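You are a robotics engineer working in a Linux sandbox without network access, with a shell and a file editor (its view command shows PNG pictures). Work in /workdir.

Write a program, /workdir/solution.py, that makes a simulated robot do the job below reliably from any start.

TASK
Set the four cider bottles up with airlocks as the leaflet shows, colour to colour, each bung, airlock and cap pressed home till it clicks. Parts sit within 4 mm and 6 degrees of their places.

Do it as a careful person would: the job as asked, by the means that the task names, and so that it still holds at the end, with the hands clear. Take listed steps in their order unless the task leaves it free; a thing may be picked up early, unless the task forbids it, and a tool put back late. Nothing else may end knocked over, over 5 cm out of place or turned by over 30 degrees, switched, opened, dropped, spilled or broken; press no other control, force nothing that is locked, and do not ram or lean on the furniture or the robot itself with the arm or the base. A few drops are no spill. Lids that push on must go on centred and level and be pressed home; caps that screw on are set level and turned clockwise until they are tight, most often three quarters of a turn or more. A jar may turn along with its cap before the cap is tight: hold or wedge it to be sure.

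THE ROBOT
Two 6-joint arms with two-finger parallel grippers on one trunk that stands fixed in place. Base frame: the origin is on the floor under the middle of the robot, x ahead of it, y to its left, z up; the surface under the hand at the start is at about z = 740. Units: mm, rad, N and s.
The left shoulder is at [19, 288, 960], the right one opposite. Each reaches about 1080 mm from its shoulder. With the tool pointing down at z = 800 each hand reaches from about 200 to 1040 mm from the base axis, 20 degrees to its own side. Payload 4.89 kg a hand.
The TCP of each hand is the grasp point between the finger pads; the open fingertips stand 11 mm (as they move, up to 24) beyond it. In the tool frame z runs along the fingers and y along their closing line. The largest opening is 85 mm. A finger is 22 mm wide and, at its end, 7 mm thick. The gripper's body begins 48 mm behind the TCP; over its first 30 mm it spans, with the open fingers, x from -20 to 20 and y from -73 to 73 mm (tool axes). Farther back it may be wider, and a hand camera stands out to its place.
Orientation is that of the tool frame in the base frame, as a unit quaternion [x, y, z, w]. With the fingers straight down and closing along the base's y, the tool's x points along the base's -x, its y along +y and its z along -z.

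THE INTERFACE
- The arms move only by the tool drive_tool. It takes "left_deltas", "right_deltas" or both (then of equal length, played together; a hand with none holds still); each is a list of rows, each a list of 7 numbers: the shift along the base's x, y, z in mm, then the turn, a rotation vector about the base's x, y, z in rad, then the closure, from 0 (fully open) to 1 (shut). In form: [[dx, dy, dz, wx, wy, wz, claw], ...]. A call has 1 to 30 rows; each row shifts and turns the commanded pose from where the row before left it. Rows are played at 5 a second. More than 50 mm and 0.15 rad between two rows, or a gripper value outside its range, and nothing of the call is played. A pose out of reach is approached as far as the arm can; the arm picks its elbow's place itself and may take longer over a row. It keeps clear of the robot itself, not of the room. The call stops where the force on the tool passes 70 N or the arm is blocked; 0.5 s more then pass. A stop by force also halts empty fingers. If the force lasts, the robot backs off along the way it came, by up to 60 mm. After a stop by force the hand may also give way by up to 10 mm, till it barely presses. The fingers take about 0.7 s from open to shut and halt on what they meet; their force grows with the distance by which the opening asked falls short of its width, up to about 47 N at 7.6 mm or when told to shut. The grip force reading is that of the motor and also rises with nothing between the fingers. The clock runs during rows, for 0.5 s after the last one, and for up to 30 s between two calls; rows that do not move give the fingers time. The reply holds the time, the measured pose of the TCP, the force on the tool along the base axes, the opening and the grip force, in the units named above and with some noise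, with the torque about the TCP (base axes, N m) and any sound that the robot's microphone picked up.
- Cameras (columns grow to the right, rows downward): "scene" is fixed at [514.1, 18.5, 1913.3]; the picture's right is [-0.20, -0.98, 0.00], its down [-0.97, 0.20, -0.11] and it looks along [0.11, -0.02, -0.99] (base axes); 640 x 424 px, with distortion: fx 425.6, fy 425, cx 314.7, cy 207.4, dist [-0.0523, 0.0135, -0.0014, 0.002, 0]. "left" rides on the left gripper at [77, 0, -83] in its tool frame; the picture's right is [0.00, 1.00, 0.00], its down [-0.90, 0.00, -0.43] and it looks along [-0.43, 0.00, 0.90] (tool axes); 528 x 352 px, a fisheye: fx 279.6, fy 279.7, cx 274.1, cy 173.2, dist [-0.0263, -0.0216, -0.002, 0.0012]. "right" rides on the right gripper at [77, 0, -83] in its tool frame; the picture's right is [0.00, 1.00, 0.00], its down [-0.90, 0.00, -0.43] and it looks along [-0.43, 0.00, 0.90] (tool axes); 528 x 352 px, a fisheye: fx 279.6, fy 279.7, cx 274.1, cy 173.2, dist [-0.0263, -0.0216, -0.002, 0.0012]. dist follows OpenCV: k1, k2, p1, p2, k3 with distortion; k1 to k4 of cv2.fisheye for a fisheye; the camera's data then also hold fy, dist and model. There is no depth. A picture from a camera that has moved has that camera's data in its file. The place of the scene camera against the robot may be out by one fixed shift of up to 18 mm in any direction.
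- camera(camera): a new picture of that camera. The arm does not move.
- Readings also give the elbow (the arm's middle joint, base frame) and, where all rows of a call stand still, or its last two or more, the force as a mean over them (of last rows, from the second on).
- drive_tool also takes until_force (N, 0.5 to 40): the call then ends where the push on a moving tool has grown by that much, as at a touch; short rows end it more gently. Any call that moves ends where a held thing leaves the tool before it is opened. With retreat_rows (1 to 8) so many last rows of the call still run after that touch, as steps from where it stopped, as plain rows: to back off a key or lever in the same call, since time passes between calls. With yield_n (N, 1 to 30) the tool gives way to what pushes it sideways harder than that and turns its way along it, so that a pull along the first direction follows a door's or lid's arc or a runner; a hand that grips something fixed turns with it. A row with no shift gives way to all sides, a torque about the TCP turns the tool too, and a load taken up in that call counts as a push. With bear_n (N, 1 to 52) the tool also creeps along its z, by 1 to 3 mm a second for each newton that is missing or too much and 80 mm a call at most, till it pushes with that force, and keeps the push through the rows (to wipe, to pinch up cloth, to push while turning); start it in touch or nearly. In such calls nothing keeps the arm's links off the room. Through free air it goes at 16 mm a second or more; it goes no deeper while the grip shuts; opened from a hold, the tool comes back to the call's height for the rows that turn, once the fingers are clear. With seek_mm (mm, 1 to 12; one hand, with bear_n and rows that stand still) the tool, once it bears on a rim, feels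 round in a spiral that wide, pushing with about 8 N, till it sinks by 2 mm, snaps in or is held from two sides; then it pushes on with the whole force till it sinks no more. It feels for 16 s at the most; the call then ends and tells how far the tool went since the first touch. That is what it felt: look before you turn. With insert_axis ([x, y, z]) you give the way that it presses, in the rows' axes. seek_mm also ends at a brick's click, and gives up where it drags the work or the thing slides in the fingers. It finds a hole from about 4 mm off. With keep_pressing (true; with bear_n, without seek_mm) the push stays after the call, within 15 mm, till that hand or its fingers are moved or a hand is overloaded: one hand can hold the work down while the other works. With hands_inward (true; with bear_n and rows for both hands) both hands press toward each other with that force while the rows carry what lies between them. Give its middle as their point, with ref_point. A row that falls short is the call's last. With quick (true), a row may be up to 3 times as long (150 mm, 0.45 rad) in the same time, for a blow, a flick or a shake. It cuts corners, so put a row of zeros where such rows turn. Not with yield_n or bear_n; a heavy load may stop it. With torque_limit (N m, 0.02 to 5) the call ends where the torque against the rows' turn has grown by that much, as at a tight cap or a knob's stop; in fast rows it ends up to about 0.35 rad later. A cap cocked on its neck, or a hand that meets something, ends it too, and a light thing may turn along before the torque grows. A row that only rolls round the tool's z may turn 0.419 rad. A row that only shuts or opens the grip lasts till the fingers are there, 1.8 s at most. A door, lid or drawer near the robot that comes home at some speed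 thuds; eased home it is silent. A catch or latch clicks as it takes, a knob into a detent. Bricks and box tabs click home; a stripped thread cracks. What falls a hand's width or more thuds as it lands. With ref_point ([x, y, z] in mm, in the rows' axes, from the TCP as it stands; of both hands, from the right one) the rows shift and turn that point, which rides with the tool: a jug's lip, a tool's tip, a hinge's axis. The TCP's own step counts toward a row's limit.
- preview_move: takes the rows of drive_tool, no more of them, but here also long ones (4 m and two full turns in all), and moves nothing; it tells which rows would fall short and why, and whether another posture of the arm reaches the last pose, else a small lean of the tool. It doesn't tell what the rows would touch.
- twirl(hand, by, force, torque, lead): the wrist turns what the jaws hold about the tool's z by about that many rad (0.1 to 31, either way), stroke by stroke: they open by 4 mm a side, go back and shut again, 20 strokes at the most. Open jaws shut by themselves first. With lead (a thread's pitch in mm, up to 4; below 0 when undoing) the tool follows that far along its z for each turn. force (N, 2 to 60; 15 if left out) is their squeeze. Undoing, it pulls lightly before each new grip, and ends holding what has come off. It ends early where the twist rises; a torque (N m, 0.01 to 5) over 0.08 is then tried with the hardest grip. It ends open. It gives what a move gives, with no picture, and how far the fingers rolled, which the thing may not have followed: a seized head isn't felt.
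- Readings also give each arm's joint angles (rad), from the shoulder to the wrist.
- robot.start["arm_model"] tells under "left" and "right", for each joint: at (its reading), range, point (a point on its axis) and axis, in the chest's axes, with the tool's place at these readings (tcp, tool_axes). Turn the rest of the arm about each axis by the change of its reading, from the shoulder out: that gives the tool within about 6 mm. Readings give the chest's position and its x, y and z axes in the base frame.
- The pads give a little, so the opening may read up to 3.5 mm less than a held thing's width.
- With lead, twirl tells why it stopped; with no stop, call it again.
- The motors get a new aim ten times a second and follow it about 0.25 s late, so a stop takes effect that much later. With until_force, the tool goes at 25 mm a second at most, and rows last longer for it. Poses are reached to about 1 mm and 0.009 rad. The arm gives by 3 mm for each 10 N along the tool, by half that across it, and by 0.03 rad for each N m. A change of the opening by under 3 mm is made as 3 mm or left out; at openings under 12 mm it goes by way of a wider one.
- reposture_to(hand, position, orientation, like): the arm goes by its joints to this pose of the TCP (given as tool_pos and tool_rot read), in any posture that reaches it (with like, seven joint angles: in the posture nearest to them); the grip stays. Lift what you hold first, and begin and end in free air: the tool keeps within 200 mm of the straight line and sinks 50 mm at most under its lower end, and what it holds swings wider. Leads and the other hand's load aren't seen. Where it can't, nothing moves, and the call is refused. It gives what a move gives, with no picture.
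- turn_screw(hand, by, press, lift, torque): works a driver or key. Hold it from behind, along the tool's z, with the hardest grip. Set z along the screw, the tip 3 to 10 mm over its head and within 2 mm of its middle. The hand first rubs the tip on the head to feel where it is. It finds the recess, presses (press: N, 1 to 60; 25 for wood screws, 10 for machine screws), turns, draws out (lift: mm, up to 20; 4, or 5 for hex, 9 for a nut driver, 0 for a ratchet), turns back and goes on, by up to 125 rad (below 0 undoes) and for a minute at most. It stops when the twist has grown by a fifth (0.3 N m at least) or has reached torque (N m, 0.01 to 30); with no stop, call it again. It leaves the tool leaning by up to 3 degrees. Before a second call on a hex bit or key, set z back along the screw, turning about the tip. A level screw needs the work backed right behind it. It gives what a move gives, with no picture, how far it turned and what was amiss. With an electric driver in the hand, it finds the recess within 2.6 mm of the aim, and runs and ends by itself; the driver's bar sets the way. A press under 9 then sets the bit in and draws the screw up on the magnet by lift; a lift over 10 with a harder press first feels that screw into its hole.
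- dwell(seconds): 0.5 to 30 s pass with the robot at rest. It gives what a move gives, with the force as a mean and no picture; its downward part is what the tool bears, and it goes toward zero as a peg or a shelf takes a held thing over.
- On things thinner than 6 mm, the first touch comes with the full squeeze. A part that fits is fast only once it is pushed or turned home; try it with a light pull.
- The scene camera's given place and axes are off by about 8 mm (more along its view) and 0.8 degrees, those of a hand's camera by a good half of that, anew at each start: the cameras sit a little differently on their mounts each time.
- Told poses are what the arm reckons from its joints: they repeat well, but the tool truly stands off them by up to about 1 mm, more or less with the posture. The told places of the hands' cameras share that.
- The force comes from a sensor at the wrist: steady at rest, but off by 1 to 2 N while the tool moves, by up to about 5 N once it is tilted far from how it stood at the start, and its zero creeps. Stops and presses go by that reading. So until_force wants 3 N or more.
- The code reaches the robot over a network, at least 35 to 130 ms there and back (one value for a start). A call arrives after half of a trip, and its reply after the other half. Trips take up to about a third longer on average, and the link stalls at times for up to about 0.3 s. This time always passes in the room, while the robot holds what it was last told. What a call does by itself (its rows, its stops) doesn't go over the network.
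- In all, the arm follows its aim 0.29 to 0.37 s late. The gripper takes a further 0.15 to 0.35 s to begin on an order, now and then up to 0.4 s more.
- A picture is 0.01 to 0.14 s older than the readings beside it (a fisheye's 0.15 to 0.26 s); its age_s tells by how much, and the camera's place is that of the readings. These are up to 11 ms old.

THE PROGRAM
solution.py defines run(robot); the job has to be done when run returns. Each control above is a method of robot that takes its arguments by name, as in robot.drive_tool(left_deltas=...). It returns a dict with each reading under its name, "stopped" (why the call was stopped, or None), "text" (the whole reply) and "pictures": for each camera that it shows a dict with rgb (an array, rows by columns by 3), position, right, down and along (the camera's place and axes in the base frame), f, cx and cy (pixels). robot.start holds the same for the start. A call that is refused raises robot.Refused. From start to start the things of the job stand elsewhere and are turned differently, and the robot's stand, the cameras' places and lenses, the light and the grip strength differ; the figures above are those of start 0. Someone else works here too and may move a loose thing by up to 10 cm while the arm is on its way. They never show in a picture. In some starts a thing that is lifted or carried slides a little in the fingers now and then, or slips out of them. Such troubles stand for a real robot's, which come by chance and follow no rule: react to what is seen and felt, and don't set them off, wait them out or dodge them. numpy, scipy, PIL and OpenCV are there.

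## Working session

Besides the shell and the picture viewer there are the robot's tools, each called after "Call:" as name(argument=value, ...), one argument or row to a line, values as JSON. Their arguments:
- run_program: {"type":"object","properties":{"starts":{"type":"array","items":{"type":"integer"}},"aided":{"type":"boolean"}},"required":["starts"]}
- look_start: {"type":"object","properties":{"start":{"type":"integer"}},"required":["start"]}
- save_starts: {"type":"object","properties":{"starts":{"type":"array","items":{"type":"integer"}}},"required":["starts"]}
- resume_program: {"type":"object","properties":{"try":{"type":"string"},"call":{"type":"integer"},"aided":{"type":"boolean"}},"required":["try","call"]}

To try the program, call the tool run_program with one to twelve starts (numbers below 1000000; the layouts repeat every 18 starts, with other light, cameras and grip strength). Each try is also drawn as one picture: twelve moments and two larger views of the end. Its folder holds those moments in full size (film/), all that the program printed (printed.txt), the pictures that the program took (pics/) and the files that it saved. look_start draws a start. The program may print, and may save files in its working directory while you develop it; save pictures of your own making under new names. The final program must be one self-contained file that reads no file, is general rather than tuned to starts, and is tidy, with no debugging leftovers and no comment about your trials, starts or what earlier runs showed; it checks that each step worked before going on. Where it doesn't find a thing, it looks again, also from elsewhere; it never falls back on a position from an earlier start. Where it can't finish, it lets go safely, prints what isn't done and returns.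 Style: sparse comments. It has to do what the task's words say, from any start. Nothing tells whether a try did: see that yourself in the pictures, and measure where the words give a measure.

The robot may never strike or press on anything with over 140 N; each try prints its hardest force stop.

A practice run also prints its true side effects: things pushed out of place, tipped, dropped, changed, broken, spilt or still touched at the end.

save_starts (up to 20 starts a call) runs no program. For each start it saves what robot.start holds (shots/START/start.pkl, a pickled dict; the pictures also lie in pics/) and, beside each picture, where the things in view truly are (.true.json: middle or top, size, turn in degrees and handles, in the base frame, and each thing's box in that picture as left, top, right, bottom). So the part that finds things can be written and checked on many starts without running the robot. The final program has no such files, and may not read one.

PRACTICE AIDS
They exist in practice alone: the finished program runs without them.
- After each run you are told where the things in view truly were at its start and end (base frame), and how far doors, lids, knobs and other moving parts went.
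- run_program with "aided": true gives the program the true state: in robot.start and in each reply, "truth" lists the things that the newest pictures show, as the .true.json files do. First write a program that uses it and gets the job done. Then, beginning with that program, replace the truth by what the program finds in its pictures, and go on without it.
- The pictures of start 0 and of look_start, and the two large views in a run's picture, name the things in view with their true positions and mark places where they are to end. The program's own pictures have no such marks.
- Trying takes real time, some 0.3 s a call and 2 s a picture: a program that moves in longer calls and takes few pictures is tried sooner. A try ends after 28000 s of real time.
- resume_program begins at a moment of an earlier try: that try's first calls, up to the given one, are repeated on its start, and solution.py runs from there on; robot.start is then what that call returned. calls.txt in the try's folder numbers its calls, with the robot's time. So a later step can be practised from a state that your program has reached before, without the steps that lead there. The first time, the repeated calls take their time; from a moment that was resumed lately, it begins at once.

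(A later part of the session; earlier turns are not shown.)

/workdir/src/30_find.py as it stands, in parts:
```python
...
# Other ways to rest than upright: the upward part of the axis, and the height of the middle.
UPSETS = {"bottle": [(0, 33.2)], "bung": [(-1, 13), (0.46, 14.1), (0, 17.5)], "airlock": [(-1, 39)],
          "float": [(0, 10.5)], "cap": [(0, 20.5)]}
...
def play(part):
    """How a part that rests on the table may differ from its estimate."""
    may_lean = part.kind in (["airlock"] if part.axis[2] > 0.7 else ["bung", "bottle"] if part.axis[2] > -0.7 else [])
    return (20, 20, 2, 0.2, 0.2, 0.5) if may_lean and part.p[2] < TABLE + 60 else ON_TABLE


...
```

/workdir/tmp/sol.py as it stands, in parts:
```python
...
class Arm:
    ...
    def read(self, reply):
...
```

```bash
cd /workdir; cat src/50_plan.py src/60_job.py
```

```text
# Ways to hold each part: the heights on it that the pads stay over (from above) or under (from below),
# how far they stay back from its axis, its width there, and a cost.
HOLDS = {
    "bottle": [(43, 65, 0, 33, 0), (-3, 26, 6, 66.4, 8)],
    "bung": [(2.5, 11.8, 0, 35, 0)],
    "airlock": [(0, 30, 0, 34, 0), (14, 44, 0, 34, 0.3), (-12, 16, 0, 34, 0.3), (0, 30, 6, 34, 1.5),
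                (-45, -19, 0, 9.4, 2)],
    "float": [(10, -10, 0, 21, 0), (0, 0, 6.5, 21, 2)],
    "cap": [(-4.8, 4.8, 0, 41, 0)],
}
LEAN_COST = {"bottle": 2, "bung": 2, "airlock": 0.7, "float": 3, "cap": 3}
SPINS = np.radians(np.arange(0, 360, 10))
PAD = 11.0
RELAY_COST = 6.0


@dataclass(frozen=True)
class Grip:
    pitch: float
    height: float
    setback: float
    width: float
    cost: float
    roll: float = 0.0

    def pose(self, part, spin):
        """The tool's pose when it holds the part from this side."""
        front = heading(0) if abs(part.axis[2]) > 0.7 else -UP
        if part.label is not None:
            front = turn(FIRST_FLAT * part.axis) @ part.label
        side = unit(np.cross(part.axis, front))
        ahead = heading(spin) @ np.array([np.cross(side, part.axis), side, part.axis])
        pads = part.p + self.height * part.axis - self.setback * np.sign(self.pitch) * ahead
        axes = tool_axes(ahead, self.pitch, part.axis) @ turn(self.roll * UP)
        return Pose(pads, axes).backed(tip_depth(self.width) - PAD)


def grips_for(kind):
    grips = []
    for (floor, ceiling, setback, width, cost), pitch in product(HOLDS[kind], np.radians(np.arange(-180, 180, 15))):
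        down = np.cos(pitch)
        corner = PAD * (abs(down) + abs(np.sin(pitch)))
        height = floor + corner if down > -0.01 else ceiling - corner
        if HALF[kind] * abs(down) - height * down <= 27:
            grips.append(Grip(pitch, height, setback, width, cost))
    if kind == "airlock":  # by its two ends, for when it lies along something
        grips += [Grip(np.pi / 2, 0, 0, 2 * HALF[kind], 2, roll) for roll in (-np.pi / 2, np.pi / 2)]
    return grips


def pushes_for(kind):
    """Ways to set the lowest edges of both fingertips on the part's top."""
    pitches = np.radians([0, 15, -15, 30, -30, 45, -45])
    return [Grip(pitch, HALF[kind] + PAD * (c + s), PAD * (s - c), 22, 4 * s)
            for pitch, c, s in zip(pitches, np.cos(pitches), np.abs(np.sin(pitches)))]


GRIPS = {kind: grips_for(kind) for kind in KINDS}


@dataclass
class Transfer:
    """Taking a part with one grip and setting it down as `target` shows it."""
    cost: float
    arm: Arm
    grip: Grip
    take_spin: float
    leave_spin: float
    target: Part


def approach(pose):
    """The poses that the hand passes on its way to and from this one."""
    stops = [pose, pose.backed(25), pose.backed(55), pose.moved(30 * UP), pose.moved(30 * UP).backed(45)]
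    return Pose(np.array([s.p for s in stops]), np.array([s.axes for s in stops]))


def unsteadiness(bottle, by_neck):
    """A lying bottle swings if lifted by its neck, and a neck twists unless it is held on two of its twelve flats."""
    neck = 1.5 * (np.cos(12 * SPINS) < 0.9) if bottle.axis[2] > 0.7 else np.inf
    return np.where(by_neck, neck, np.inf if bottle.home else 0)


def effort(part, arms, things, grips=None):
    """The cost of holding the part where it is, by arm, grip and spin."""
    grips = grips or GRIPS[part.kind]
    poses = [grip.pose(part, SPINS) for grip in grips]
    poses = approach(Pose(np.array([s.p for s in poses]), np.array([s.axes for s in poses])))
    widths = np.array([grip.width for grip in grips])[:, None]
    costs = []
    for arm in arms:
        cost = arm.posture(poses)[0].max(0) + (unsteadiness(part, widths < 50) if part.kind == "bottle" else 0)
        for width in np.unique(widths):
            chosen = np.isfinite(cost) & (widths == width)
            if chosen.any():
                gap, headroom = (g.min(0) for g in arm.gaps(poses[:, chosen], min(width + 8, WIDE), things))
                cost[chosen] += np.where((gap > 1.5) & (headroom > 1.5), 4 * np.exp(-np.abs(gap) / 6), np.inf)
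        costs.append(cost)
    return np.array(costs)


def transfer(part, taking, target, leaving, arms):
    grips = GRIPS[part.kind]
    lean = np.sin([grip.pitch for grip in grips])
    awkward = (2 * LEAN_COST[part.kind] + (lean < 0)) * lean ** 2 * (1 if target.home else 0.2)
    cost = taking[..., None] + leaving[..., None, :] + (awkward + [grip.cost for grip in grips])[:, None, None]
    if part.kind == "bottle":
        off = np.abs(wrap(SPINS[:, None] - SPINS))
        cost = cost + (3 * (off > 0.01) if target.home else 0) + 0.5 * off
    best = np.unravel_index(cost.argmin(), cost.shape)
    return Transfer(cost[best], arms[best[0]], grips[best[1]], SPINS[best[2]], SPINS[best[3]], target)


def free_spots(area, things, arms):
    """A few open places on the table that both arms reach well."""
    lattice = product(np.arange(480, 900, 20.0), np.arange(-400, 401, 20.0))
    spots = np.array([(*spot, TABLE + 10) for spot in lattice if cv2.pointPolygonTest(area, spot, True) > 0])
    room = np.min([thing.distance(spots) for thing in things], 0)
    worth = 5 * np.minimum(room, 70) - np.max([norm(spots - arm.base, axis=1) for arm in arms], 0).clip(800)
    chosen = []
    for i in np.argsort(-worth):
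        if room[i] > 42 and len(chosen) < 4 and all(norm(spots[i] - other) > 80 for other in chosen):
            chosen.append(spots[i])
    return [spot - 10 * UP for spot in chosen]


def stopovers(part, spots):
    """Ways in which the part could wait at these spots for a new grip."""
    poses = []
    if part.kind != "airlock":
        poses += [(spot + HALF[part.kind] * UP, UP) for spot in spots]
    if part.kind == "airlock" or part.axis[2] < 0.7:
        poses += [(spot + RADIUS[part.kind] * UP, a) for spot in spots for a in heading(np.arange(6) * np.pi / 3)]
    return [replace(part, p=p, axis=axis, home=False) for p, axis in poses]


def cheapest(options):
    best = min(options, key=lambda option: option.cost, default=None)
    return best if best and np.isfinite(best.cost) else None


def relays(part, taking, goal, seating, arms, things, area):
    """Transfers to a stopover, each with the cost of the whole way to the goal."""
    options = []
    for stop in stopovers(part, free_spots(area, things, arms)) if np.isfinite(taking).any() else []:
        waiting = effort(stop, arms, things)
        options.append(transfer(part, taking, stop, waiting, arms))
        options[-1].cost += RELAY_COST + min(transfer(stop, waiting, goal, seating, arms).cost, 40)
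    return options


def vantages(point, side, distance):
    """Tool poses from which the camera sees the point, and how far each is from the wished slant view."""
    swing, slope = np.radians(list(product((0, 35, -35, 75, -75, 130, -130, 180), (45, 58, 72)))).T
    rays = -np.cos(slope)[:, None] * heading(bearing(side) + swing) - np.sin(slope)[:, None] * UP
    axes = tool_axes(heading(SPINS[::2, None]), np.radians([-30, -15, 0, 15, 30, 45])).reshape(-1, 3, 3)
    seen = np.einsum("ri,aij->raj", rays, axes)
    awry = ((seen[..., 0] + 0.24) / 0.27) ** 2 + (seen[..., 1] / 0.5) ** 2
    ray, tool = np.nonzero((awry < 1) & (seen[..., 2] > 0))
    poses = Pose(point - distance * rays[ray] - axes[tool] @ LENS, axes[tool])
    return poses, awry[ray, tool] + 2 * np.abs(swing[ray]) + 3 * slope[ray]


# Where the left hand surveys from: x, y, height over the table, heading and pitch. The right hand mirrors it.
SURVEY = [(560, 450, 280, 0, 0), (850, 420, 280, 0, 0), (850, 130, 280, 0, 0), (560, 130, 280, 0, 0),
          (740, 160, 220, 110, 15), (700, 180, 220, 55, 0), (720, 200, 210, 30, -20), (620, 260, 210, -30, 22),
          (700, 240, 220, -90, 0), (760, 220, 220, -150, -15)]


class Bench:
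    """What is known about the table, and the looking that keeps it up to date."""

    def __init__(self, robot):
        self.arms = [Arm(robot, "left"), Arm(robot, "right")]
        self.parts = [Part(kind, "white" if kind == "float" else colour) for kind in KINDS for colour in COLOURS]
        self.stacks = {colour: [] for colour in COLOURS}
        self.stand = self.rack = self.leaflet = self.pockets = self.area = None
        self.last_seen = {}
        _D['job'] = self  #D

    def scene(self, *without):
        known = [self.stand, self.rack, self.leaflet] + [part for part in self.parts if part.p is not None]
        return [thing for thing in known if thing and thing not in without]

    def goal(self, part, colour):
        """The part as it is to sit on this colour's stack. A label not yet read goes to the robot's side."""
        stack, label = self.stacks[colour], None
        below = stack[0].p if stack else self.stand.p + self.pockets[colour] * self.stand.axes[:, 0]
        if part.kind == "bottle":
            front = -self.stand.axes[:, 1]
            label = front if part.clarity >= LEGIBLE or front[0] < 0 else -front
        return replace(part, p=np.append(below[:2], TABLE + HOME[part.kind]), axis=UP, label=label, home=True)

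    def travel(self, arm, pose):
        if arm is not self.arm:
            self.travel(self.arm, self.arm.rest)
            self.arm = arm
        idle = [Box(a.pose.p + 180 * UP, np.eye(3), np.array([120, 80, 200])) for a in self.arms if a is not arm]
        arm.travel(pose, self.scene(arm.held) + idle)

    def survey(self):
        features, views = [], []
        for arm in self.arms:
            arm.slide(arm.rest, 42)
        for arm in self.arms:
            for x, y, z, yaw, pitch in SURVEY:
                axes = tool_axes(heading(np.radians(yaw * arm.side)), np.radians(pitch))
                self.travel(arm, Pose(np.array([x, y * arm.side, TABLE + z]), axes))
                views.append(arm.look())
            features.append(calibrate(views[-len(SURVEY):]))
        self.leaflet = find_leaflet(np.vstack(features))
        self.rack = find_block(views, "brown", RACK_SIZE)
        if not self.place_stand(views):
            self.search_stand()
        self.discover(views, False)
        for part in self.parts:
            self.search(part)
        self.area = cv2.convexHull(np.float32([thing.p[:2] for thing in self.scene(self.leaflet)]))

    def place_stand(self, views):
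        """Finds the stand in the pictures; what is on it goes along. Returns whether it was there."""
        mounted = [part for stack in self.stacks.values() for part in stack]
        stand = find_block(views, "wood", STAND_SIZE, mounted)
        pockets = stand and read_tags(stand, views)
        log('stand', stand and stand.p, pockets)  #D
        if pockets:
            for part in mounted:
                change = stand.axes @ self.stand.axes.T
                part.shift(stand.p + change @ (part.p - self.stand.p) - part.p, turn_vector(change))
            self.stand, self.pockets = stand, pockets
        return bool(pockets)

    def search_stand(self):
        for spot in self.spots_near(self.stand.p if self.stand else np.array([750, 0, TABLE])):
            if self.place_stand([self.view_of(spot, heading(angle), 330) for angle in (1.4, np.pi, -1.4)]):
                return
        raise Trouble("the stand was not found")

    @staticmethod
    def spots_near(point):
        spots = [np.array([x, y, TABLE]) for x in (580, 880) for y in (-500, -250, 0, 250, 520)]
        return [np.append(point[:2], TABLE)] + sorted(spots, key=lambda spot: norm(spot - point))

    def discover(self, views, upset):
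        """Looks through the pictures for the parts whose places are not known."""
        for colour in COLOURS + ("white",):
            lost = [part for part in self.parts if part.colour == colour and part.p is None]
            kinds = [kind for kind in KINDS if any(part.kind == kind for part in lost)]
            for found, quality in detect(colour, kinds, views, self.scene(), upset) if lost else []:
                part = next((part for part in lost if part.kind == found.kind and part.p is None), None)
                log('found', found, found.p, found.axis, '%.2f' % quality, bool(part))  #D
                if part and quality > 0.5:
                    part.p, part.axis = found.p, found.axis
                    if part.kind == "bottle":
                        part.views = tuple(views)
                        read_label(part, views, self.scene())

    def view_of(self, point, side, distance=240):
        poses, cost = vantages(point, side, distance)
        roomy = [np.min(arm.gaps(poses, WIDE, self.scene()), 0) > 25 for arm in self.arms]
        costs = np.where(roomy, [cost + arm.posture(poses)[0] + 2 * (arm is not self.arm) for arm in self.arms], np.inf)
        which, best = np.unravel_index(costs.argmin(), costs.shape)
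        if not np.isfinite(costs[which, best]):
            raise Trouble("there is no place to look from")
        self.travel(self.arms[which], poses[best])
        self.arm.grip(WIDE)
        return self.arm.look()

    def look_at_label(self, bottle):
        """Reads the label anew, from as many sides as that takes. A poor reading does not displace a better one."""
        for swing in (0, 0.9, -0.9):
            view = self.view_of(bottle.p, turn(swing * UP) @ bottle.label)
            if abs(unit(view.eye - bottle.p) @ bottle.axis) > 0.9:  # end on, the band is a mere sliver
                continue
            self.sight(bottle, best_views(bottle.p, bottle.views, 3) + [view])
            bottle.views += (view,)
            trial = replace(bottle)
            read_label(trial, bottle.views, self.scene(bottle))
            log('label', bottle, '%.1f %.2f' % (np.degrees(bearing(bottle.label)), bottle.clarity), '-> %.1f %.2f' % (np.degrees(bearing(trial.label)), trial.clarity))  #D
            if trial.clarity >= min(bottle.clarity, LEGIBLE):
                bottle.label, bottle.clarity = trial.label, trial.clarity
            if trial.clarity >= LEGIBLE:
                return

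    def forget(self, part):
        if part.p is not None:
            self.last_seen[part] = part.p
        part.p, part.clarity, part.views = None, 0.0, ()

    def find_on_seat(self, part, colour):
        """Looks whether a part that was lost near its seat has come to rest there."""
        goal, scene = self.goal(part, colour), self.scene()
        if part not in self.last_seen or norm(self.last_seen[part] - goal.p) > 110:
            return
        views = [self.view_of(goal.p, side, 200) for side in heading([2.4, -2.4])]
        trials = [replace(goal, p=goal.p + share * ENTRY[part.kind] * UP, label=None) for share in (0, 0.5, 1)]
        shares = [fit([t], views, scene, (3, 3, 3, 0.02, 0.02, 1e-4), reaches=(8, 4, 2))[0] for t in trials]
        marks = np.sqrt([share * score(t, views, scene) for t, share in zip(trials, shares)])
        log('on seat?', part, marks, [t.p - goal.p for t in trials])  #D
        if marks.max() > 0.55:
            part.p, part.axis = trials[marks.argmax()].p, trials[marks.argmax()].axis

    def search_around(self, part, spot, sides):
        """Looks from two sides, and then more closely at whatever may be the part."""
        views = [self.view_of(spot, side, 330) for side in sides]
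        for found, _ in detect(part.colour, [part.kind], views, self.scene(), True)[:2]:
            if part.p is None:
                ends = (found.axis, -found.axis) if found.kind in HOLLOW and abs(found.axis[2]) < 0.7 else sides
                self.discover([self.view_of(found.p, side, 200) for side in ends] + views, True)

    def search(self, part):
        """Looks for a lost part, first where it was last and then all over the table. Returns whether it is found."""
        spots = self.spots_near(self.last_seen.get(part, self.stand.p))
        if part.p is None: log('search', part, spots[0])  #D
        pairs = heading([[2.0, -2.0], [3.1, 1.0], [-2.6, -1.0]])
        for sides, spot in [*product(pairs, spots[:1]), *product(pairs[:2], spots[1:])]:
            if part.p is None:
                with suppress(Trouble):
                    self.search_around(part, spot, sides)
        return part.p is not None

    def sight(self, part, views):
        """Refines a resting part's place, and makes sure that the newest picture shows it there."""
        trial, scene = replace(part), self.scene(part)
        fit([trial], views, scene, play(part), reaches=(7, 4, 2))
        share, due = fit([replace(trial)], views[-1:], scene, play(part), reaches=(2,))
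        overlap, area = agreement(trial, views[-1], scene)
        log('sight', part, trial.p, 'moved', trial.p - part.p, trial.axis, 'share %.2f/%d overlap %.2f/%d' % (share, due, overlap, area))  #D
        if (due >= 20 and share < min(0.35, due / 200) and overlap < 0.8) or (area > 500 and overlap + share < 0.7):
            raise Trouble(f"the {part} is no longer there")
        if due >= 20 and share > 0.45:
            part.p, part.axis = trial.p, trial.axis
```

```bash
cd /workdir; cat src/70_work.py
```

```text
FLOAT_FALL = 11.5
TRIAL_OFFSETS = np.repeat([0, 1.3, 2.4, 3.4], [1, 4, 5, 6])[:, None] * heading(2.4 * np.arange(16))
ATTEMPTS = 10


class Job(Bench):
    def opening(self, pose, width, *without):
        """The opening that leaves the most room both to the part and to its neighbours."""
        def room(opening):
            return min((opening - width) / 2, self.arm.gaps(approach(pose)[:3], opening, self.scene(*without))[0].min())

        return max(np.minimum(width + np.array([8, 12, 18, 26]), WIDE), key=room)

    def take(self, part, move):
        arm, views = move.arm, []
        pose = move.grip.pose(part, move.take_spin)
        self.travel(arm, pose.moved(30 * UP).backed(45))
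        arm.grip(self.opening(pose, move.grip.width, part))
        arm.slide(pose.backed(55))
        for _ in range(1 if part.kind == "float" else 2):  # a float fades in the hand's shadow
            views.append(arm.look())
            self.sight(part, views)
            pose = move.grip.pose(part, move.take_spin)
            if len(views) == 1:
                arm.slide(pose.backed(48))
            if norm(pose.p - arm.pose.p) > 1 and arm.touch(pose, 6):
                raise Trouble(f"the hand met something at the {part}")
        arm.grip(0)
        if not 0.6 * move.grip.width < arm.width < move.grip.width + 3:
            raise Trouble(f"the grip missed the {part}")
        closing = arm.pose.axes[:, 1]
        part.p = part.p - (part.p - arm.pose.p) @ closing * closing
        if not move.grip.roll:
            part.axis = unit(part.axis - part.axis @ closing * closing)
        arm.held, part.views = part, ()
        arm.slide(arm.aim.moved(30 * UP), 10)

    def let_go(self, *without):
        arm = self.arm
        part, arm.held = arm.held, None
        arm.slide(arm.pose, leeway=10)
        arm.grip(self.opening(arm.pose, max(arm.width, HOLDS[part.kind][0][3]), part, *without))
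        arm.slide(arm.aim.backed(55), 12, 10)

    def check_hold(self, views):
        """Measures how the part sits in the fingers. If it does not show there, it may have sunk or swung."""
        arm, part = self.arm, self.arm.held
        pads = arm.pose.backed(PAD - tip_depth(arm.width)).p
        if part.kind == "bung" and arm.width < 32:  # squashed, it has no known outline
            return

        def attempt(sink, swing, spread):
            trial, spin = replace(part), swing * arm.pose.axes[:, 1]
            trial.shift((turn(spin) - np.eye(3)) @ (part.p - pads) - sink * UP, spin)
            share, due = fit([trial], views, self.scene(part), spread, arm.pose.axes, pads, (9, 5, 3, 2))
            return share * (due > 15), trial

        share, found = attempt(0, 0, (1, 1, 0.3, 0.005, 0.02, 0.005))
        first = share  #D
        needed = 0.45
        if share < 0.4:
            slips = product((0, 5, 10), (0, 0.2, -0.2, 0.45, -0.45))
            share, found = max((attempt(*slip, (2, 1, 1, 0.005, 0.1, 0.005)) for slip in slips), key=lambda a: a[0])
            needed = 0.65
        log('hold', part, 'moved(tool)', (found.p - part.p) @ arm.pose.axes, 'axis', part.axis, found.axis, 'share %.2f' % (share * (share > needed)), 'first %.2f' % first, 'w', arm.width)  #D
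        if share > needed:
            part.p, part.axis = found.p, found.axis

    def check_seat(self, colour, views):
        """Measures where the stack stands, which has some play in its pocket."""
        stack = [part for part in self.stacks[colour] if part.kind != "float"]
        if stack:
            trials = [replace(part) for part in stack]
            share, due = fit(trials, views, self.scene(*stack), (2, 2, 0.35, 1e-4, 1e-4, 1e-4), reaches=(6, 3, 2))
            log('seat', stack[-1], trials[0].p, 'moved', trials[0].p - stack[0].p, 'share %.2f/%d' % (share, due))  #D
            if share > 0.3 and share * due > 12:
                move = (trials[0].p - stack[0].p) * [1, 1, 0]
                for part in self.stacks[colour]:
                    part.p = part.p + move

    def bringing(self, place, axis=UP):
        """The tool pose that brings the held part to this place."""
        arm = self.arm
        change = turn(np.cross(arm.held.axis, axis))
        return Pose(place + change @ (arm.pose.p - arm.held.p), change @ arm.pose.axes)

    def set_down(self, stop, grip, spin):
        arm, part = self.arm, self.arm.held
        self.travel(arm, grip.pose(stop, spin).moved(30 * UP))
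        self.check_hold([arm.look()])
        arm.slide(self.bringing(stop.p + 28 * UP, stop.axis))
        if not arm.touch(arm.aim.moved(-45 * UP), 4, 2.5):
            raise Trouble(f"the {part} did not meet the table")
        part.p, part.axis = np.append(part.p[:2], stop.p[2]), stop.axis
        self.let_go()

    def press(self, zero, pushes):
        """Pushes straight down, harder and harder, till the part clicks or the fingers slide."""
        arm = self.arm
        along, start = arm.pose.axes[:, 2], arm.pose.p[2]
        give = 0.15 * np.eye(3) + 0.15 * np.outer(along, along) + 0.22 * np.outer(UP, UP)
        for push in pushes:
            if arm.clicked or arm.pose.p[2] < start - 5:
                break
            arm.slide(arm.aim.moved(give @ (arm.force - zero - push * UP)), 3, 60)

    def lower(self, part, place):
        """Feels down toward the place. Returns whether the part went in, and not onto the rim."""
        arm, entry = self.arm, ENTRY[part.kind]
        bottom = FLOAT_FALL if part.kind == "float" else -7
        for force in (4, 7):
            touched = arm.touch(arm.aim.moved((place[2] + bottom - part.p[2]) * UP), force, 2)
            proud = part.p[2] - place[2]
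            log('TOUCH', part, touched, 'rel', part.p - place)  #D
            if not touched or proud < 4:
                return touched or part.kind != "bottle"
        part.p = part.p - np.clip(proud - entry, 0, 12) * UP  # an early touch means that it hangs lower than thought
        return proud < max(0.55 * entry, entry - 12)

    def seat(self, part, colour, move):
        arm, entry, planned = move.arm, ENTRY[part.kind], move.grip.pose(move.target, move.leave_spin)

        def take_aim():
            views = [arm.look()]
            self.check_hold(views)
            if part.axis @ arm.pose.axes @ planned.axes[2] < np.cos(0.25):
                raise Trouble(f"the {part} has swung in the fingers")
            self.check_seat(colour, views)
            return self.goal(part, colour).p

        self.travel(arm, planned.moved(30 * UP).backed(45))
        place = take_aim()
        for offset in TRIAL_OFFSETS:
            arm.slide(self.bringing(place + (entry + 6) * UP), 12, 10)
            place, zero = take_aim(), arm.force
            arm.slide(self.bringing(place + offset + (entry + 2) * UP), leeway=10)
            if self.lower(part, place):
                if part.kind in CLICKING:
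                    self.press(zero, (12, 22, 30))
                log('SEATED', part, 'rel', part.p - place, arm.clicked)  #D
                self.let_go(*self.stacks[colour])
                part.p, part.axis = place, UP
                return
            arm.slide(arm.pose.moved((place[2] + entry + 3 - part.p[2]) * UP), 8, 10)
        raise Misfit(f"the {part} would not go home")

    def push_home(self, part, colour):
        """Presses a part that stands on its seat home with the fingertips."""
        pushes = pushes_for(part.kind)
        cost = effort(part, self.arms, self.scene(part, *self.stacks[colour]), pushes)
        cost += [[[push.cost + (arm is not self.arm)] for push in pushes] for arm in self.arms]
        which, push, spin = np.unravel_index(cost.argmin(), cost.shape)
        if not np.isfinite(cost.min()):
            raise Trouble(f"no hand reaches the top of the {part}")
        arm, pose = self.arms[which], pushes[push].pose(part, SPINS[spin])
        self.travel(arm, pose.moved(30 * UP).backed(20))
        self.sight(part, [arm.look()])
        arm.grip(pushes[push].width)
        arm.slide(pushes[push].pose(part, SPINS[spin]).moved(15 * UP))
        zero = arm.force
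        if arm.touch(arm.aim.moved(-25 * UP), 4, 2):
            self.press(zero, (15, 28, 38, 46, 53, 57))
        with suppress(Trouble):  # the robot may take the push for a hold, and stop as it ends
            arm.slide(arm.pose.moved(30 * UP), 12)
        log('PUSHED', part, arm.clicked)  #D
        if not arm.clicked:
            raise Trouble(f"the {part} did not click")

    def plan(self, part, colour, doubts, coming=()):
        """The next transfer on the part's way home. With things to come in its way, it is one to a stopover."""
        goal, things = self.goal(part, colour), self.scene(part)
        goal.p[2] += FLOAT_FALL if part.kind == "float" else 0
        failures = [[[doubts.count((arm, grip))] for grip in GRIPS[part.kind]] for arm in self.arms]
        taking = effort(part, self.arms, things) + failures
        seating = effort(goal, self.arms, self.scene(part, *self.stacks[colour]))
        options = [] if coming else [transfer(part, taking, goal, seating, self.arms)]
        if coming or options[0].cost > RELAY_COST + 2 + taking.min() + seating.min():
            options += relays(part, taking, goal, seating, self.arms, things + list(coming), self.area)
        log_plan(part, cheapest(options))  #D
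        return cheapest(options)

    def carry_out(self, part, colour, move):
        """Makes the transfer. If it fails with the part in hand, the part goes back to where it was."""
        origin = replace(part)
        try:
            self.take(part, move)
            if move.target.home:
                self.seat(part, colour, move)
            else:
                self.set_down(move.target, move.grip, move.leave_spin)
        except Trouble:
            if self.arm.held:
                self.set_down(origin, move.grip, move.take_spin)
            raise

    def withdraw(self):
        """Frees the hand after a mishap."""
        arm = self.arm
        with suppress(Trouble):
            if arm.held:
                arm.touch(arm.aim.moved((TABLE - arm.held.p[2]) * UP), 4)
                self.let_go()
            else:
                arm.grip(min(arm.width + 12, WIDE) if arm.claw == 1 else arm.width)
                arm.slide(arm.aim.backed(45), 12, 20)
        arm.aim = arm.pose

    def sits(self, part, colour):
        goal = self.goal(part, colour)
        return norm(part.p - goal.p) < 5 and part.axis[2] > 0.98

    def faces_front(self, part):
        return part.kind != "bottle" or (part.clarity >= LEGIBLE and -part.label @ self.stand.axes[:, 1] > np.cos(0.05))

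    def advance(self, part, colour, doubts):
        """Brings the part a step nearer to its place. Returns whether there is more to try."""
        if part.kind in CLICKING and any(arm.clicked for arm in self.arms):
            part.p, part.axis, part.home = self.goal(part, colour).p, UP, True
            return False
        if part.p is None:
            self.find_on_seat(part, colour)
            if not self.search(part):
                print(f"the {part} was not found")
                return False
        if part.kind == "bottle" and part.clarity < LEGIBLE:
            self.look_at_label(part)
        if not (self.sits(part, colour) and self.faces_front(part)):
            move = self.plan(part, colour, doubts)
            if not move:
                return self.make_room(part)
            doubts.append((move.arm, move.grip))
            self.carry_out(part, colour, move)
            doubts.pop()
            if not move.target.home or part.kind in CLICKING:
                return True
        if part.kind in CLICKING:
            self.push_home(part, colour)
            return True
        self.sight(part, [self.arm.look()])
        if part.kind == "bottle":
            self.look_at_label(part)
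            if part.label @ self.goal(part, colour).label > 0.97:  # it can't be shown any better
                part.clarity = max(part.clarity, LEGIBLE)
        part.home = self.sits(part, colour) and self.faces_front(part)
        return not part.home

    def mishap(self, part, trouble):
        print(f"{trouble}; looking again")
        log('TROUBLE', trouble)  #D
        self.withdraw()
        if isinstance(trouble, Misfit) and part.kind == "bottle":
            with suppress(Trouble):
                self.search_stand()
        self.forget(part)
        _D['mishaps'] = _D.get('mishaps', 0) + 1  #D
        if _D['mishaps'] > 9: raise trouble  #D

    def install(self, kind, colour):
        part = min((p for p in self.parts if p.kind == kind and p.colour in (colour, "white") and not p.home),
                   key=lambda p: np.inf if p.p is None else norm(p.p - self.goal(p, colour).p))
        doubts = []
        for arm in self.arms:
            arm.clicked = False
        for _ in range(ATTEMPTS):
            try:
                if not self.advance(part, colour, doubts):
                    break
            except Trouble as trouble:
                self.mishap(part, trouble)
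        if part.home:
            self.stacks[colour].append(part)
            if kind in ("bung", "airlock"):
                self.check_seat(colour, [self.arm.look()])

    def to_come(self, part):
        """The stacks as they will stand when it is this part's turn."""
        kinds = KINDS[:KINDS.index(part.kind) + 1]
        return [self.goal(Part(kind, colour), colour) for kind, colour in product(kinds, COLOURS)]

    def bring_forward(self, parts):
        """Moves parts to open places where the bottles won't shut them in. Returns those that can't be had yet."""
        remaining = []
        for part in parts:
            colour = part.colour if part.colour in COLOURS else COLOURS[1]
            move = self.plan(part, colour, [], self.to_come(part))
            if not move:
                remaining.append(part)
                continue
            try:
                self.carry_out(part, colour, move)
            except Trouble as trouble:
                self.mishap(part, trouble)
        return remaining

    def make_room(self, part):
        """Moves loose neighbours out of the fingers' way. Returns whether there were any to move."""
        near = [p for p in self.parts if p in self.scene(part) and not p.home and p.distance(part.p) < 65]
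        return len(self.bring_forward(near)) < len(near)

    def is_shut_in(self, part):
        if part.kind == "bottle" or part.p is None:
            return False
        fixtures = [thing for thing in self.scene() if isinstance(thing, Box)]
        now, later = (effort(part, self.arms, fixtures + more).min() for more in ([], self.to_come(part)))
        return later > min(now, 20) + 3

    def work(self):
        self.survey()
        shut_in = [part for part in self.parts if self.is_shut_in(part)]
        for kind, colour in product(KINDS, 2 * COLOURS):  # what fails gets a second turn after its fellows
            if len(self.stacks[colour]) == KINDS.index(kind):
                shut_in = self.bring_forward(shut_in) if kind == "bottle" else []
                self.install(kind, colour)

    def finish(self):
        if self.arm.held:
            self.withdraw()
        with suppress(Trouble):
            self.travel(self.arm, self.arm.rest)
        missing = [f"{colour} {kind}" for colour in COLOURS for kind in KINDS[len(self.stacks[colour]):]]
        print(f"Not done: {', '.join(missing)}." if missing else "All four bottles are set up.")


def run(robot):
    job = Job(robot)
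    try:
        job.work()
    except Trouble as trouble:
        print(f"Giving up: {trouble}.")
    finally:
        job.finish()
```

```bash
cd /workdir/dev; cat t_b3.py | head -50; cat t_plan.py | head -70; cat exp3.py; nproc
```

```text
from replay import *
import re
for d in sorted(glob.glob('/workdir/runs/022_start*')):
    run=os.path.basename(d); s=int(run.split('start')[1]); L=looks(run); ns=None
    for l in open(d+'/log.txt'):
        w=l.split()
        if l.startswith('search') and w[2]=='bottle': ns=[]; c=w[1]
        if ' look ' in l and ns is not None:
            ns.append(int(w[0][1:]))
            if len(ns)==4:
                j=job_at(L[ns[0]],s); V=[view(L[n]) for n in ns]; sol.log=lambda *a:None
                r=detect(c,['bottle'],V,j.scene(),True)[:1]
                for f,q in r:
                    fl=replace(f,p=f.p-17.6*f.axis,axis=-f.axis)
                    print(s,c,ns[0],f.p,f.axis,'%.2f'%q,'%.3f %.3f'%(glint(f,V),glint(fl,V)))
                if not r: print(s,c,ns,'none')
                ns=None
from replay import *
sol.log = lambda *a: None
def dry(j):
    out = []
    sol.log_plan = lambda part, m: out.append(f'{part.colour[0]}{part.kind[:3]}:' + ('NONE%s' % part.p.round() if not m else '%s%+.0f%s(%.1f)%s' % (m.arm.name[0], np.degrees(m.grip.pitch), 'E' if m.grip.roll else '', m.cost, '' if m.target.home else '>')))
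    for a in j.arms:
        a.pose = a.aim = a.rest
        def follow(way, leeway=4, a=a, **o):
            pose = way[-1]
            if a.held:
                ch = pose.axes @ a.pose.axes.T; a.held.shift(pose.p + ch @ (a.held.p - a.pose.p) - a.held.p, turn_vector(ch))
            a.pose = a.aim = pose
        a.follow = follow
        a.grip = lambda w, a=a: setattr(a, 'width', w)
        a.look = lambda: None
    def take(part, m):
        pose = m.grip.pose(part, m.take_spin); j.travel(m.arm, pose.moved(30 * UP).backed(45)); m.arm.slide(pose); m.arm.width = m.grip.width; m.arm.held = part; m.arm.slide(pose.moved(30 * UP))
    def seat(part, colour, m):
        pose = m.grip.pose(m.target, m.leave_spin); j.travel(m.arm, pose.moved(30 * UP).backed(45)); m.arm.slide(pose); j.let_go(); part.p = j.goal(part, colour).p; m.arm.clicked = True
    def set_down(stop, grip, spin):
        pose = grip.pose(stop, spin); j.travel(j.arm, pose.moved(30 * UP)); j.arm.slide(pose); j.let_go()
    def label(b):
        j.view_of(b.p, b.label)
        if b.p[0] < 900: b.clarity = 1
    j.take, j.seat, j.set_down, j.look_at_label = take, seat, set_down, label
    j.sight = j.check_seat = lambda *a, **k: True
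    j.mishap = lambda part, t: out.append('!' + str(t)[-12:])
    j.survey = lambda: None
    t0 = time.time(); j.work()
    return '%.0fs %s ' % (time.time() - t0, [len(s) for s in j.stacks.values()]) + ' '.join(o for o in out if '+0(0.' not in o and '15(0.' not in o)
def from_world(s):
    leaf, st, rk, tags, parts = pickle.load(open(f'/workdir/tmp/world_{s}.pkl', 'rb'))
    r = R(); r.start = pickle.load(open(f'/workdir/shots/{s}/start.pkl', 'rb')); j = Job(r)
    j.leaflet, j.stand, j.rack, j.pockets = leaf, st, rk, tags
    j.parts = [Part(p.kind, p.colour, p.p, p.axis, p.label if p.label is None or np.ndim(p.label) else heading(p.label), 1.0) for p in parts]
    j.area = cv2.convexHull(np.float32([p.p[:2] for p in parts + [st, rk]]))
    return j
if __name__ == '__main__':
    for a in sys.argv[1:]:
        if '_' in a:
            j = surveyed(a); print('missing', [str(p) for p in j.parts if p.p is None], bool(j.leaflet), bool(j.rack))
        else: j = from_world(int(a))
        print(a, dry(j), flush=True)
_advance = Job.advance
_done = set()
def _tumbling(job, part, colour, doubts):
    _D['mishaps'] = 0
    if part.kind != 'bottle': return False
    if part in _done or part.p is None: return _advance(job, part, colour, doubts)
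    _done.add(part)
    tilt, h = dict(red=(42, 78), green=(90, 38), yellow=(42, 78), blue=(90, 38))[colour]
    things = job.scene(part); t = np.radians(tilt)
    taking = effort(part, job.arms, things)
    spots = [part.p * [1, 1, 0] + TABLE * UP] + free_spots(job.area, things, job.arms)[:2]
    stops = [replace(part, p=spot + h * UP, axis=np.cos(t) * UP + np.sin(t) * heading(a + part.p[0]), label=unit(np.array([.1, .2, 1]))) for spot in spots for a in (0.3, 2.4, 4.5)]
    stops = [s for s in stops if clearance(part_balls(s)[:, :3], 5, things)[0] > 5]
    ms = [transfer(part, taking, s, effort(s, job.arms, things), job.arms) for s in stops]
    m = next((m for m in ms if m.cost < 14), None)
    if not m: return _advance(job, part, colour, doubts)
    log('TUMBLE', part, tilt, m.target.p, m.target.axis)
    job.take(part, m); job.travel(m.arm, m.grip.pose(m.target, m.leave_spin))
    m.arm.held = None; m.arm.grip(85)
    raise Trouble(f'xx {part} tumbled')
Job.advance = _tumbling
_around = Job.search_around
def _logged(job, *a):
    try: _around(job, *a)
    except Trouble as t:
        log('SUPPRESSED', t); raise
Job.search_around = _logged
2
```

```bash
cd /workdir/dev; python - <<'E'
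import re
p='/workdir/src/30_find.py'; s=open(p).read()
s=s.replace('''UPSETS = {"bottle": [(0, 33.2)], "bung": [(-1, 13), (0.46, 14.1), (0, 17.5)], "airlock": [(-1, 39)],''','''UPSETS = {"bottle": [(0, 33.2), (0.25, 44)], "bung": [(-1, 13), (0.46, 14.1), (0, 17.5)], "airlock": [(-1, 39)],''')
s=s.replace('''    may_lean = part.kind in (["airlock"] if part.axis[2] > 0.7 else ["bung", "bottle"] if part.axis[2] > -0.7 else [])
''','''    lying = abs(part.axis[2]) < 0.7
    may_lean = part.kind in ("bottle", "bung") if lying else part.kind == "airlock" and part.axis[2] > 0
''')
open(p,'w').write(s)
E
cd ..; python dev/build.py dev; cd dev; (timeout 500 python t_plan.py 1 0 5 9 > /tmp/plan.txt 2>&1 &) ; timeout 550 python t_b3.py; cat /tmp/plan.txt
```

```text
1623 lines
149645 red 108 [878.45 442.67 773.41] [-1.    0.09  0.01] 0.87 0.035 0.010
149645 green 183 [661.03 313.64 770.83] [ 0.25 -0.97 -0.04] 0.91 0.030 0.020
149645 yellow 284 [869.21 235.63 772.93] [ 0.18 -0.98 -0.02] 0.88 0.032 0.013
149645 blue 387 [663.21 211.09 772.33] [ 0.3  -0.96 -0.01] 0.84 0.032 0.016
156176 red 108 [628.17 159.75 772.15] [-0.44 -0.9  -0.03] 0.86 0.035 0.015
156176 green 185 [665.28 487.78 772.  ] [ 0.26  0.96 -0.02] 0.87 0.031 0.012
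156176 yellow 295 [769.75 260.12 773.22] [-0.91  0.42  0.  ] 0.84 0.034 0.012
156176 blue 358 [650.24 377.63 772.03] [ 0.91 -0.42 -0.03] 0.87 0.030 0.011
156176 blue 390 [682.4  375.83 772.07] [ 0.87 -0.49 -0.03] 0.87 0.031 0.012
245817 red 108 [963.65 484.22 770.19] [ 0.97  0.23 -0.04] 0.83 0.033 0.014
245817 red 152 [565.53 139.36 771.48] [ 1.    0.01 -0.03] 0.84 0.034 0.012
245817 green 258 [617.68 488.59 771.01] [ 0.94  0.35 -0.04] 0.84 0.035 0.017
245817 yellow 355 [886.75 389.9  771.95] [-0.87  0.5   0.02] 0.87 0.033 0.015
245817 blue 436 [906.63 268.32 770.93] [-0.29 -0.96 -0.03] 0.90 0.036 0.016
524916 red 108 [705.22 300.49 772.37] [0.22 0.98 0.  ] 0.84 0.030 0.018
524916 green 179 [705.56 529.4  772.23] [-0.66 -0.75 -0.  ] 0.84 0.032 0.012
524916 yellow 267 [844.66 227.95 781.84] [-0.46 -0.87  0.16] 0.89 0.033 0.013
524916 blue 529 [663.62  51.53 771.59] [ 0.47 -0.88 -0.02] 0.86 0.034 0.013
524916 blue 573 [ 644.36 -141.33  771.81] [ 0.86 -0.52 -0.03] 0.86 0.036 0.020
524916 yellow 661 [848.7  226.34 780.96] [-0.54 -0.83  0.15] 0.64 0.026 0.014
960661 red 186 [815.44 412.27 805.  ] [-0. -0.  1.] 0.94 0.029 0.012
960661 yellow 344 [994.65 280.01 805.  ] [-0.  0.  1.] 0.95 0.026 0.010
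960661 blue 411 [822.63 278.17 771.62] [ 0.44  0.9  -0.01] 0.85 0.028 0.018
```

```bash
sleep 200; cat /tmp/plan.txt; cd /workdir
```

```text
1 78s [5, 5, 5, 5] rbot:l+45(6.7) gbot:l-45(8.8) ybot:l+15(1.3) rbun:l+45(2.8) gbun:l+30(1.4) rair:r-45(2.0) gair:r+45(1.4) yair:r+120(8.8)> yair:l+45(1.5) bair:r+60(3.2)
0 40s [5, 5, 5, 5] rair:r+45(1.5) gair:r+45(1.7) yair:r-45(2.4) bair:r+45(1.6) wflo:r+15(1.8)
5 79s [5, 5, 5, 5] ybot:r+30(2.1) bbot:l+30(1.6) rair:r+105(8.5)> rair:l+45(1.5) gair:r+60(4.0) yair:r+45(1.7) bair:r+45(1.8)
9 44s [5, 5, 5, 5] rair:l+45(2.3) gair:r+30(1.1) yair:r+45(1.9) wflo:l+15(2.7) gcap:r+15(1.2)
```

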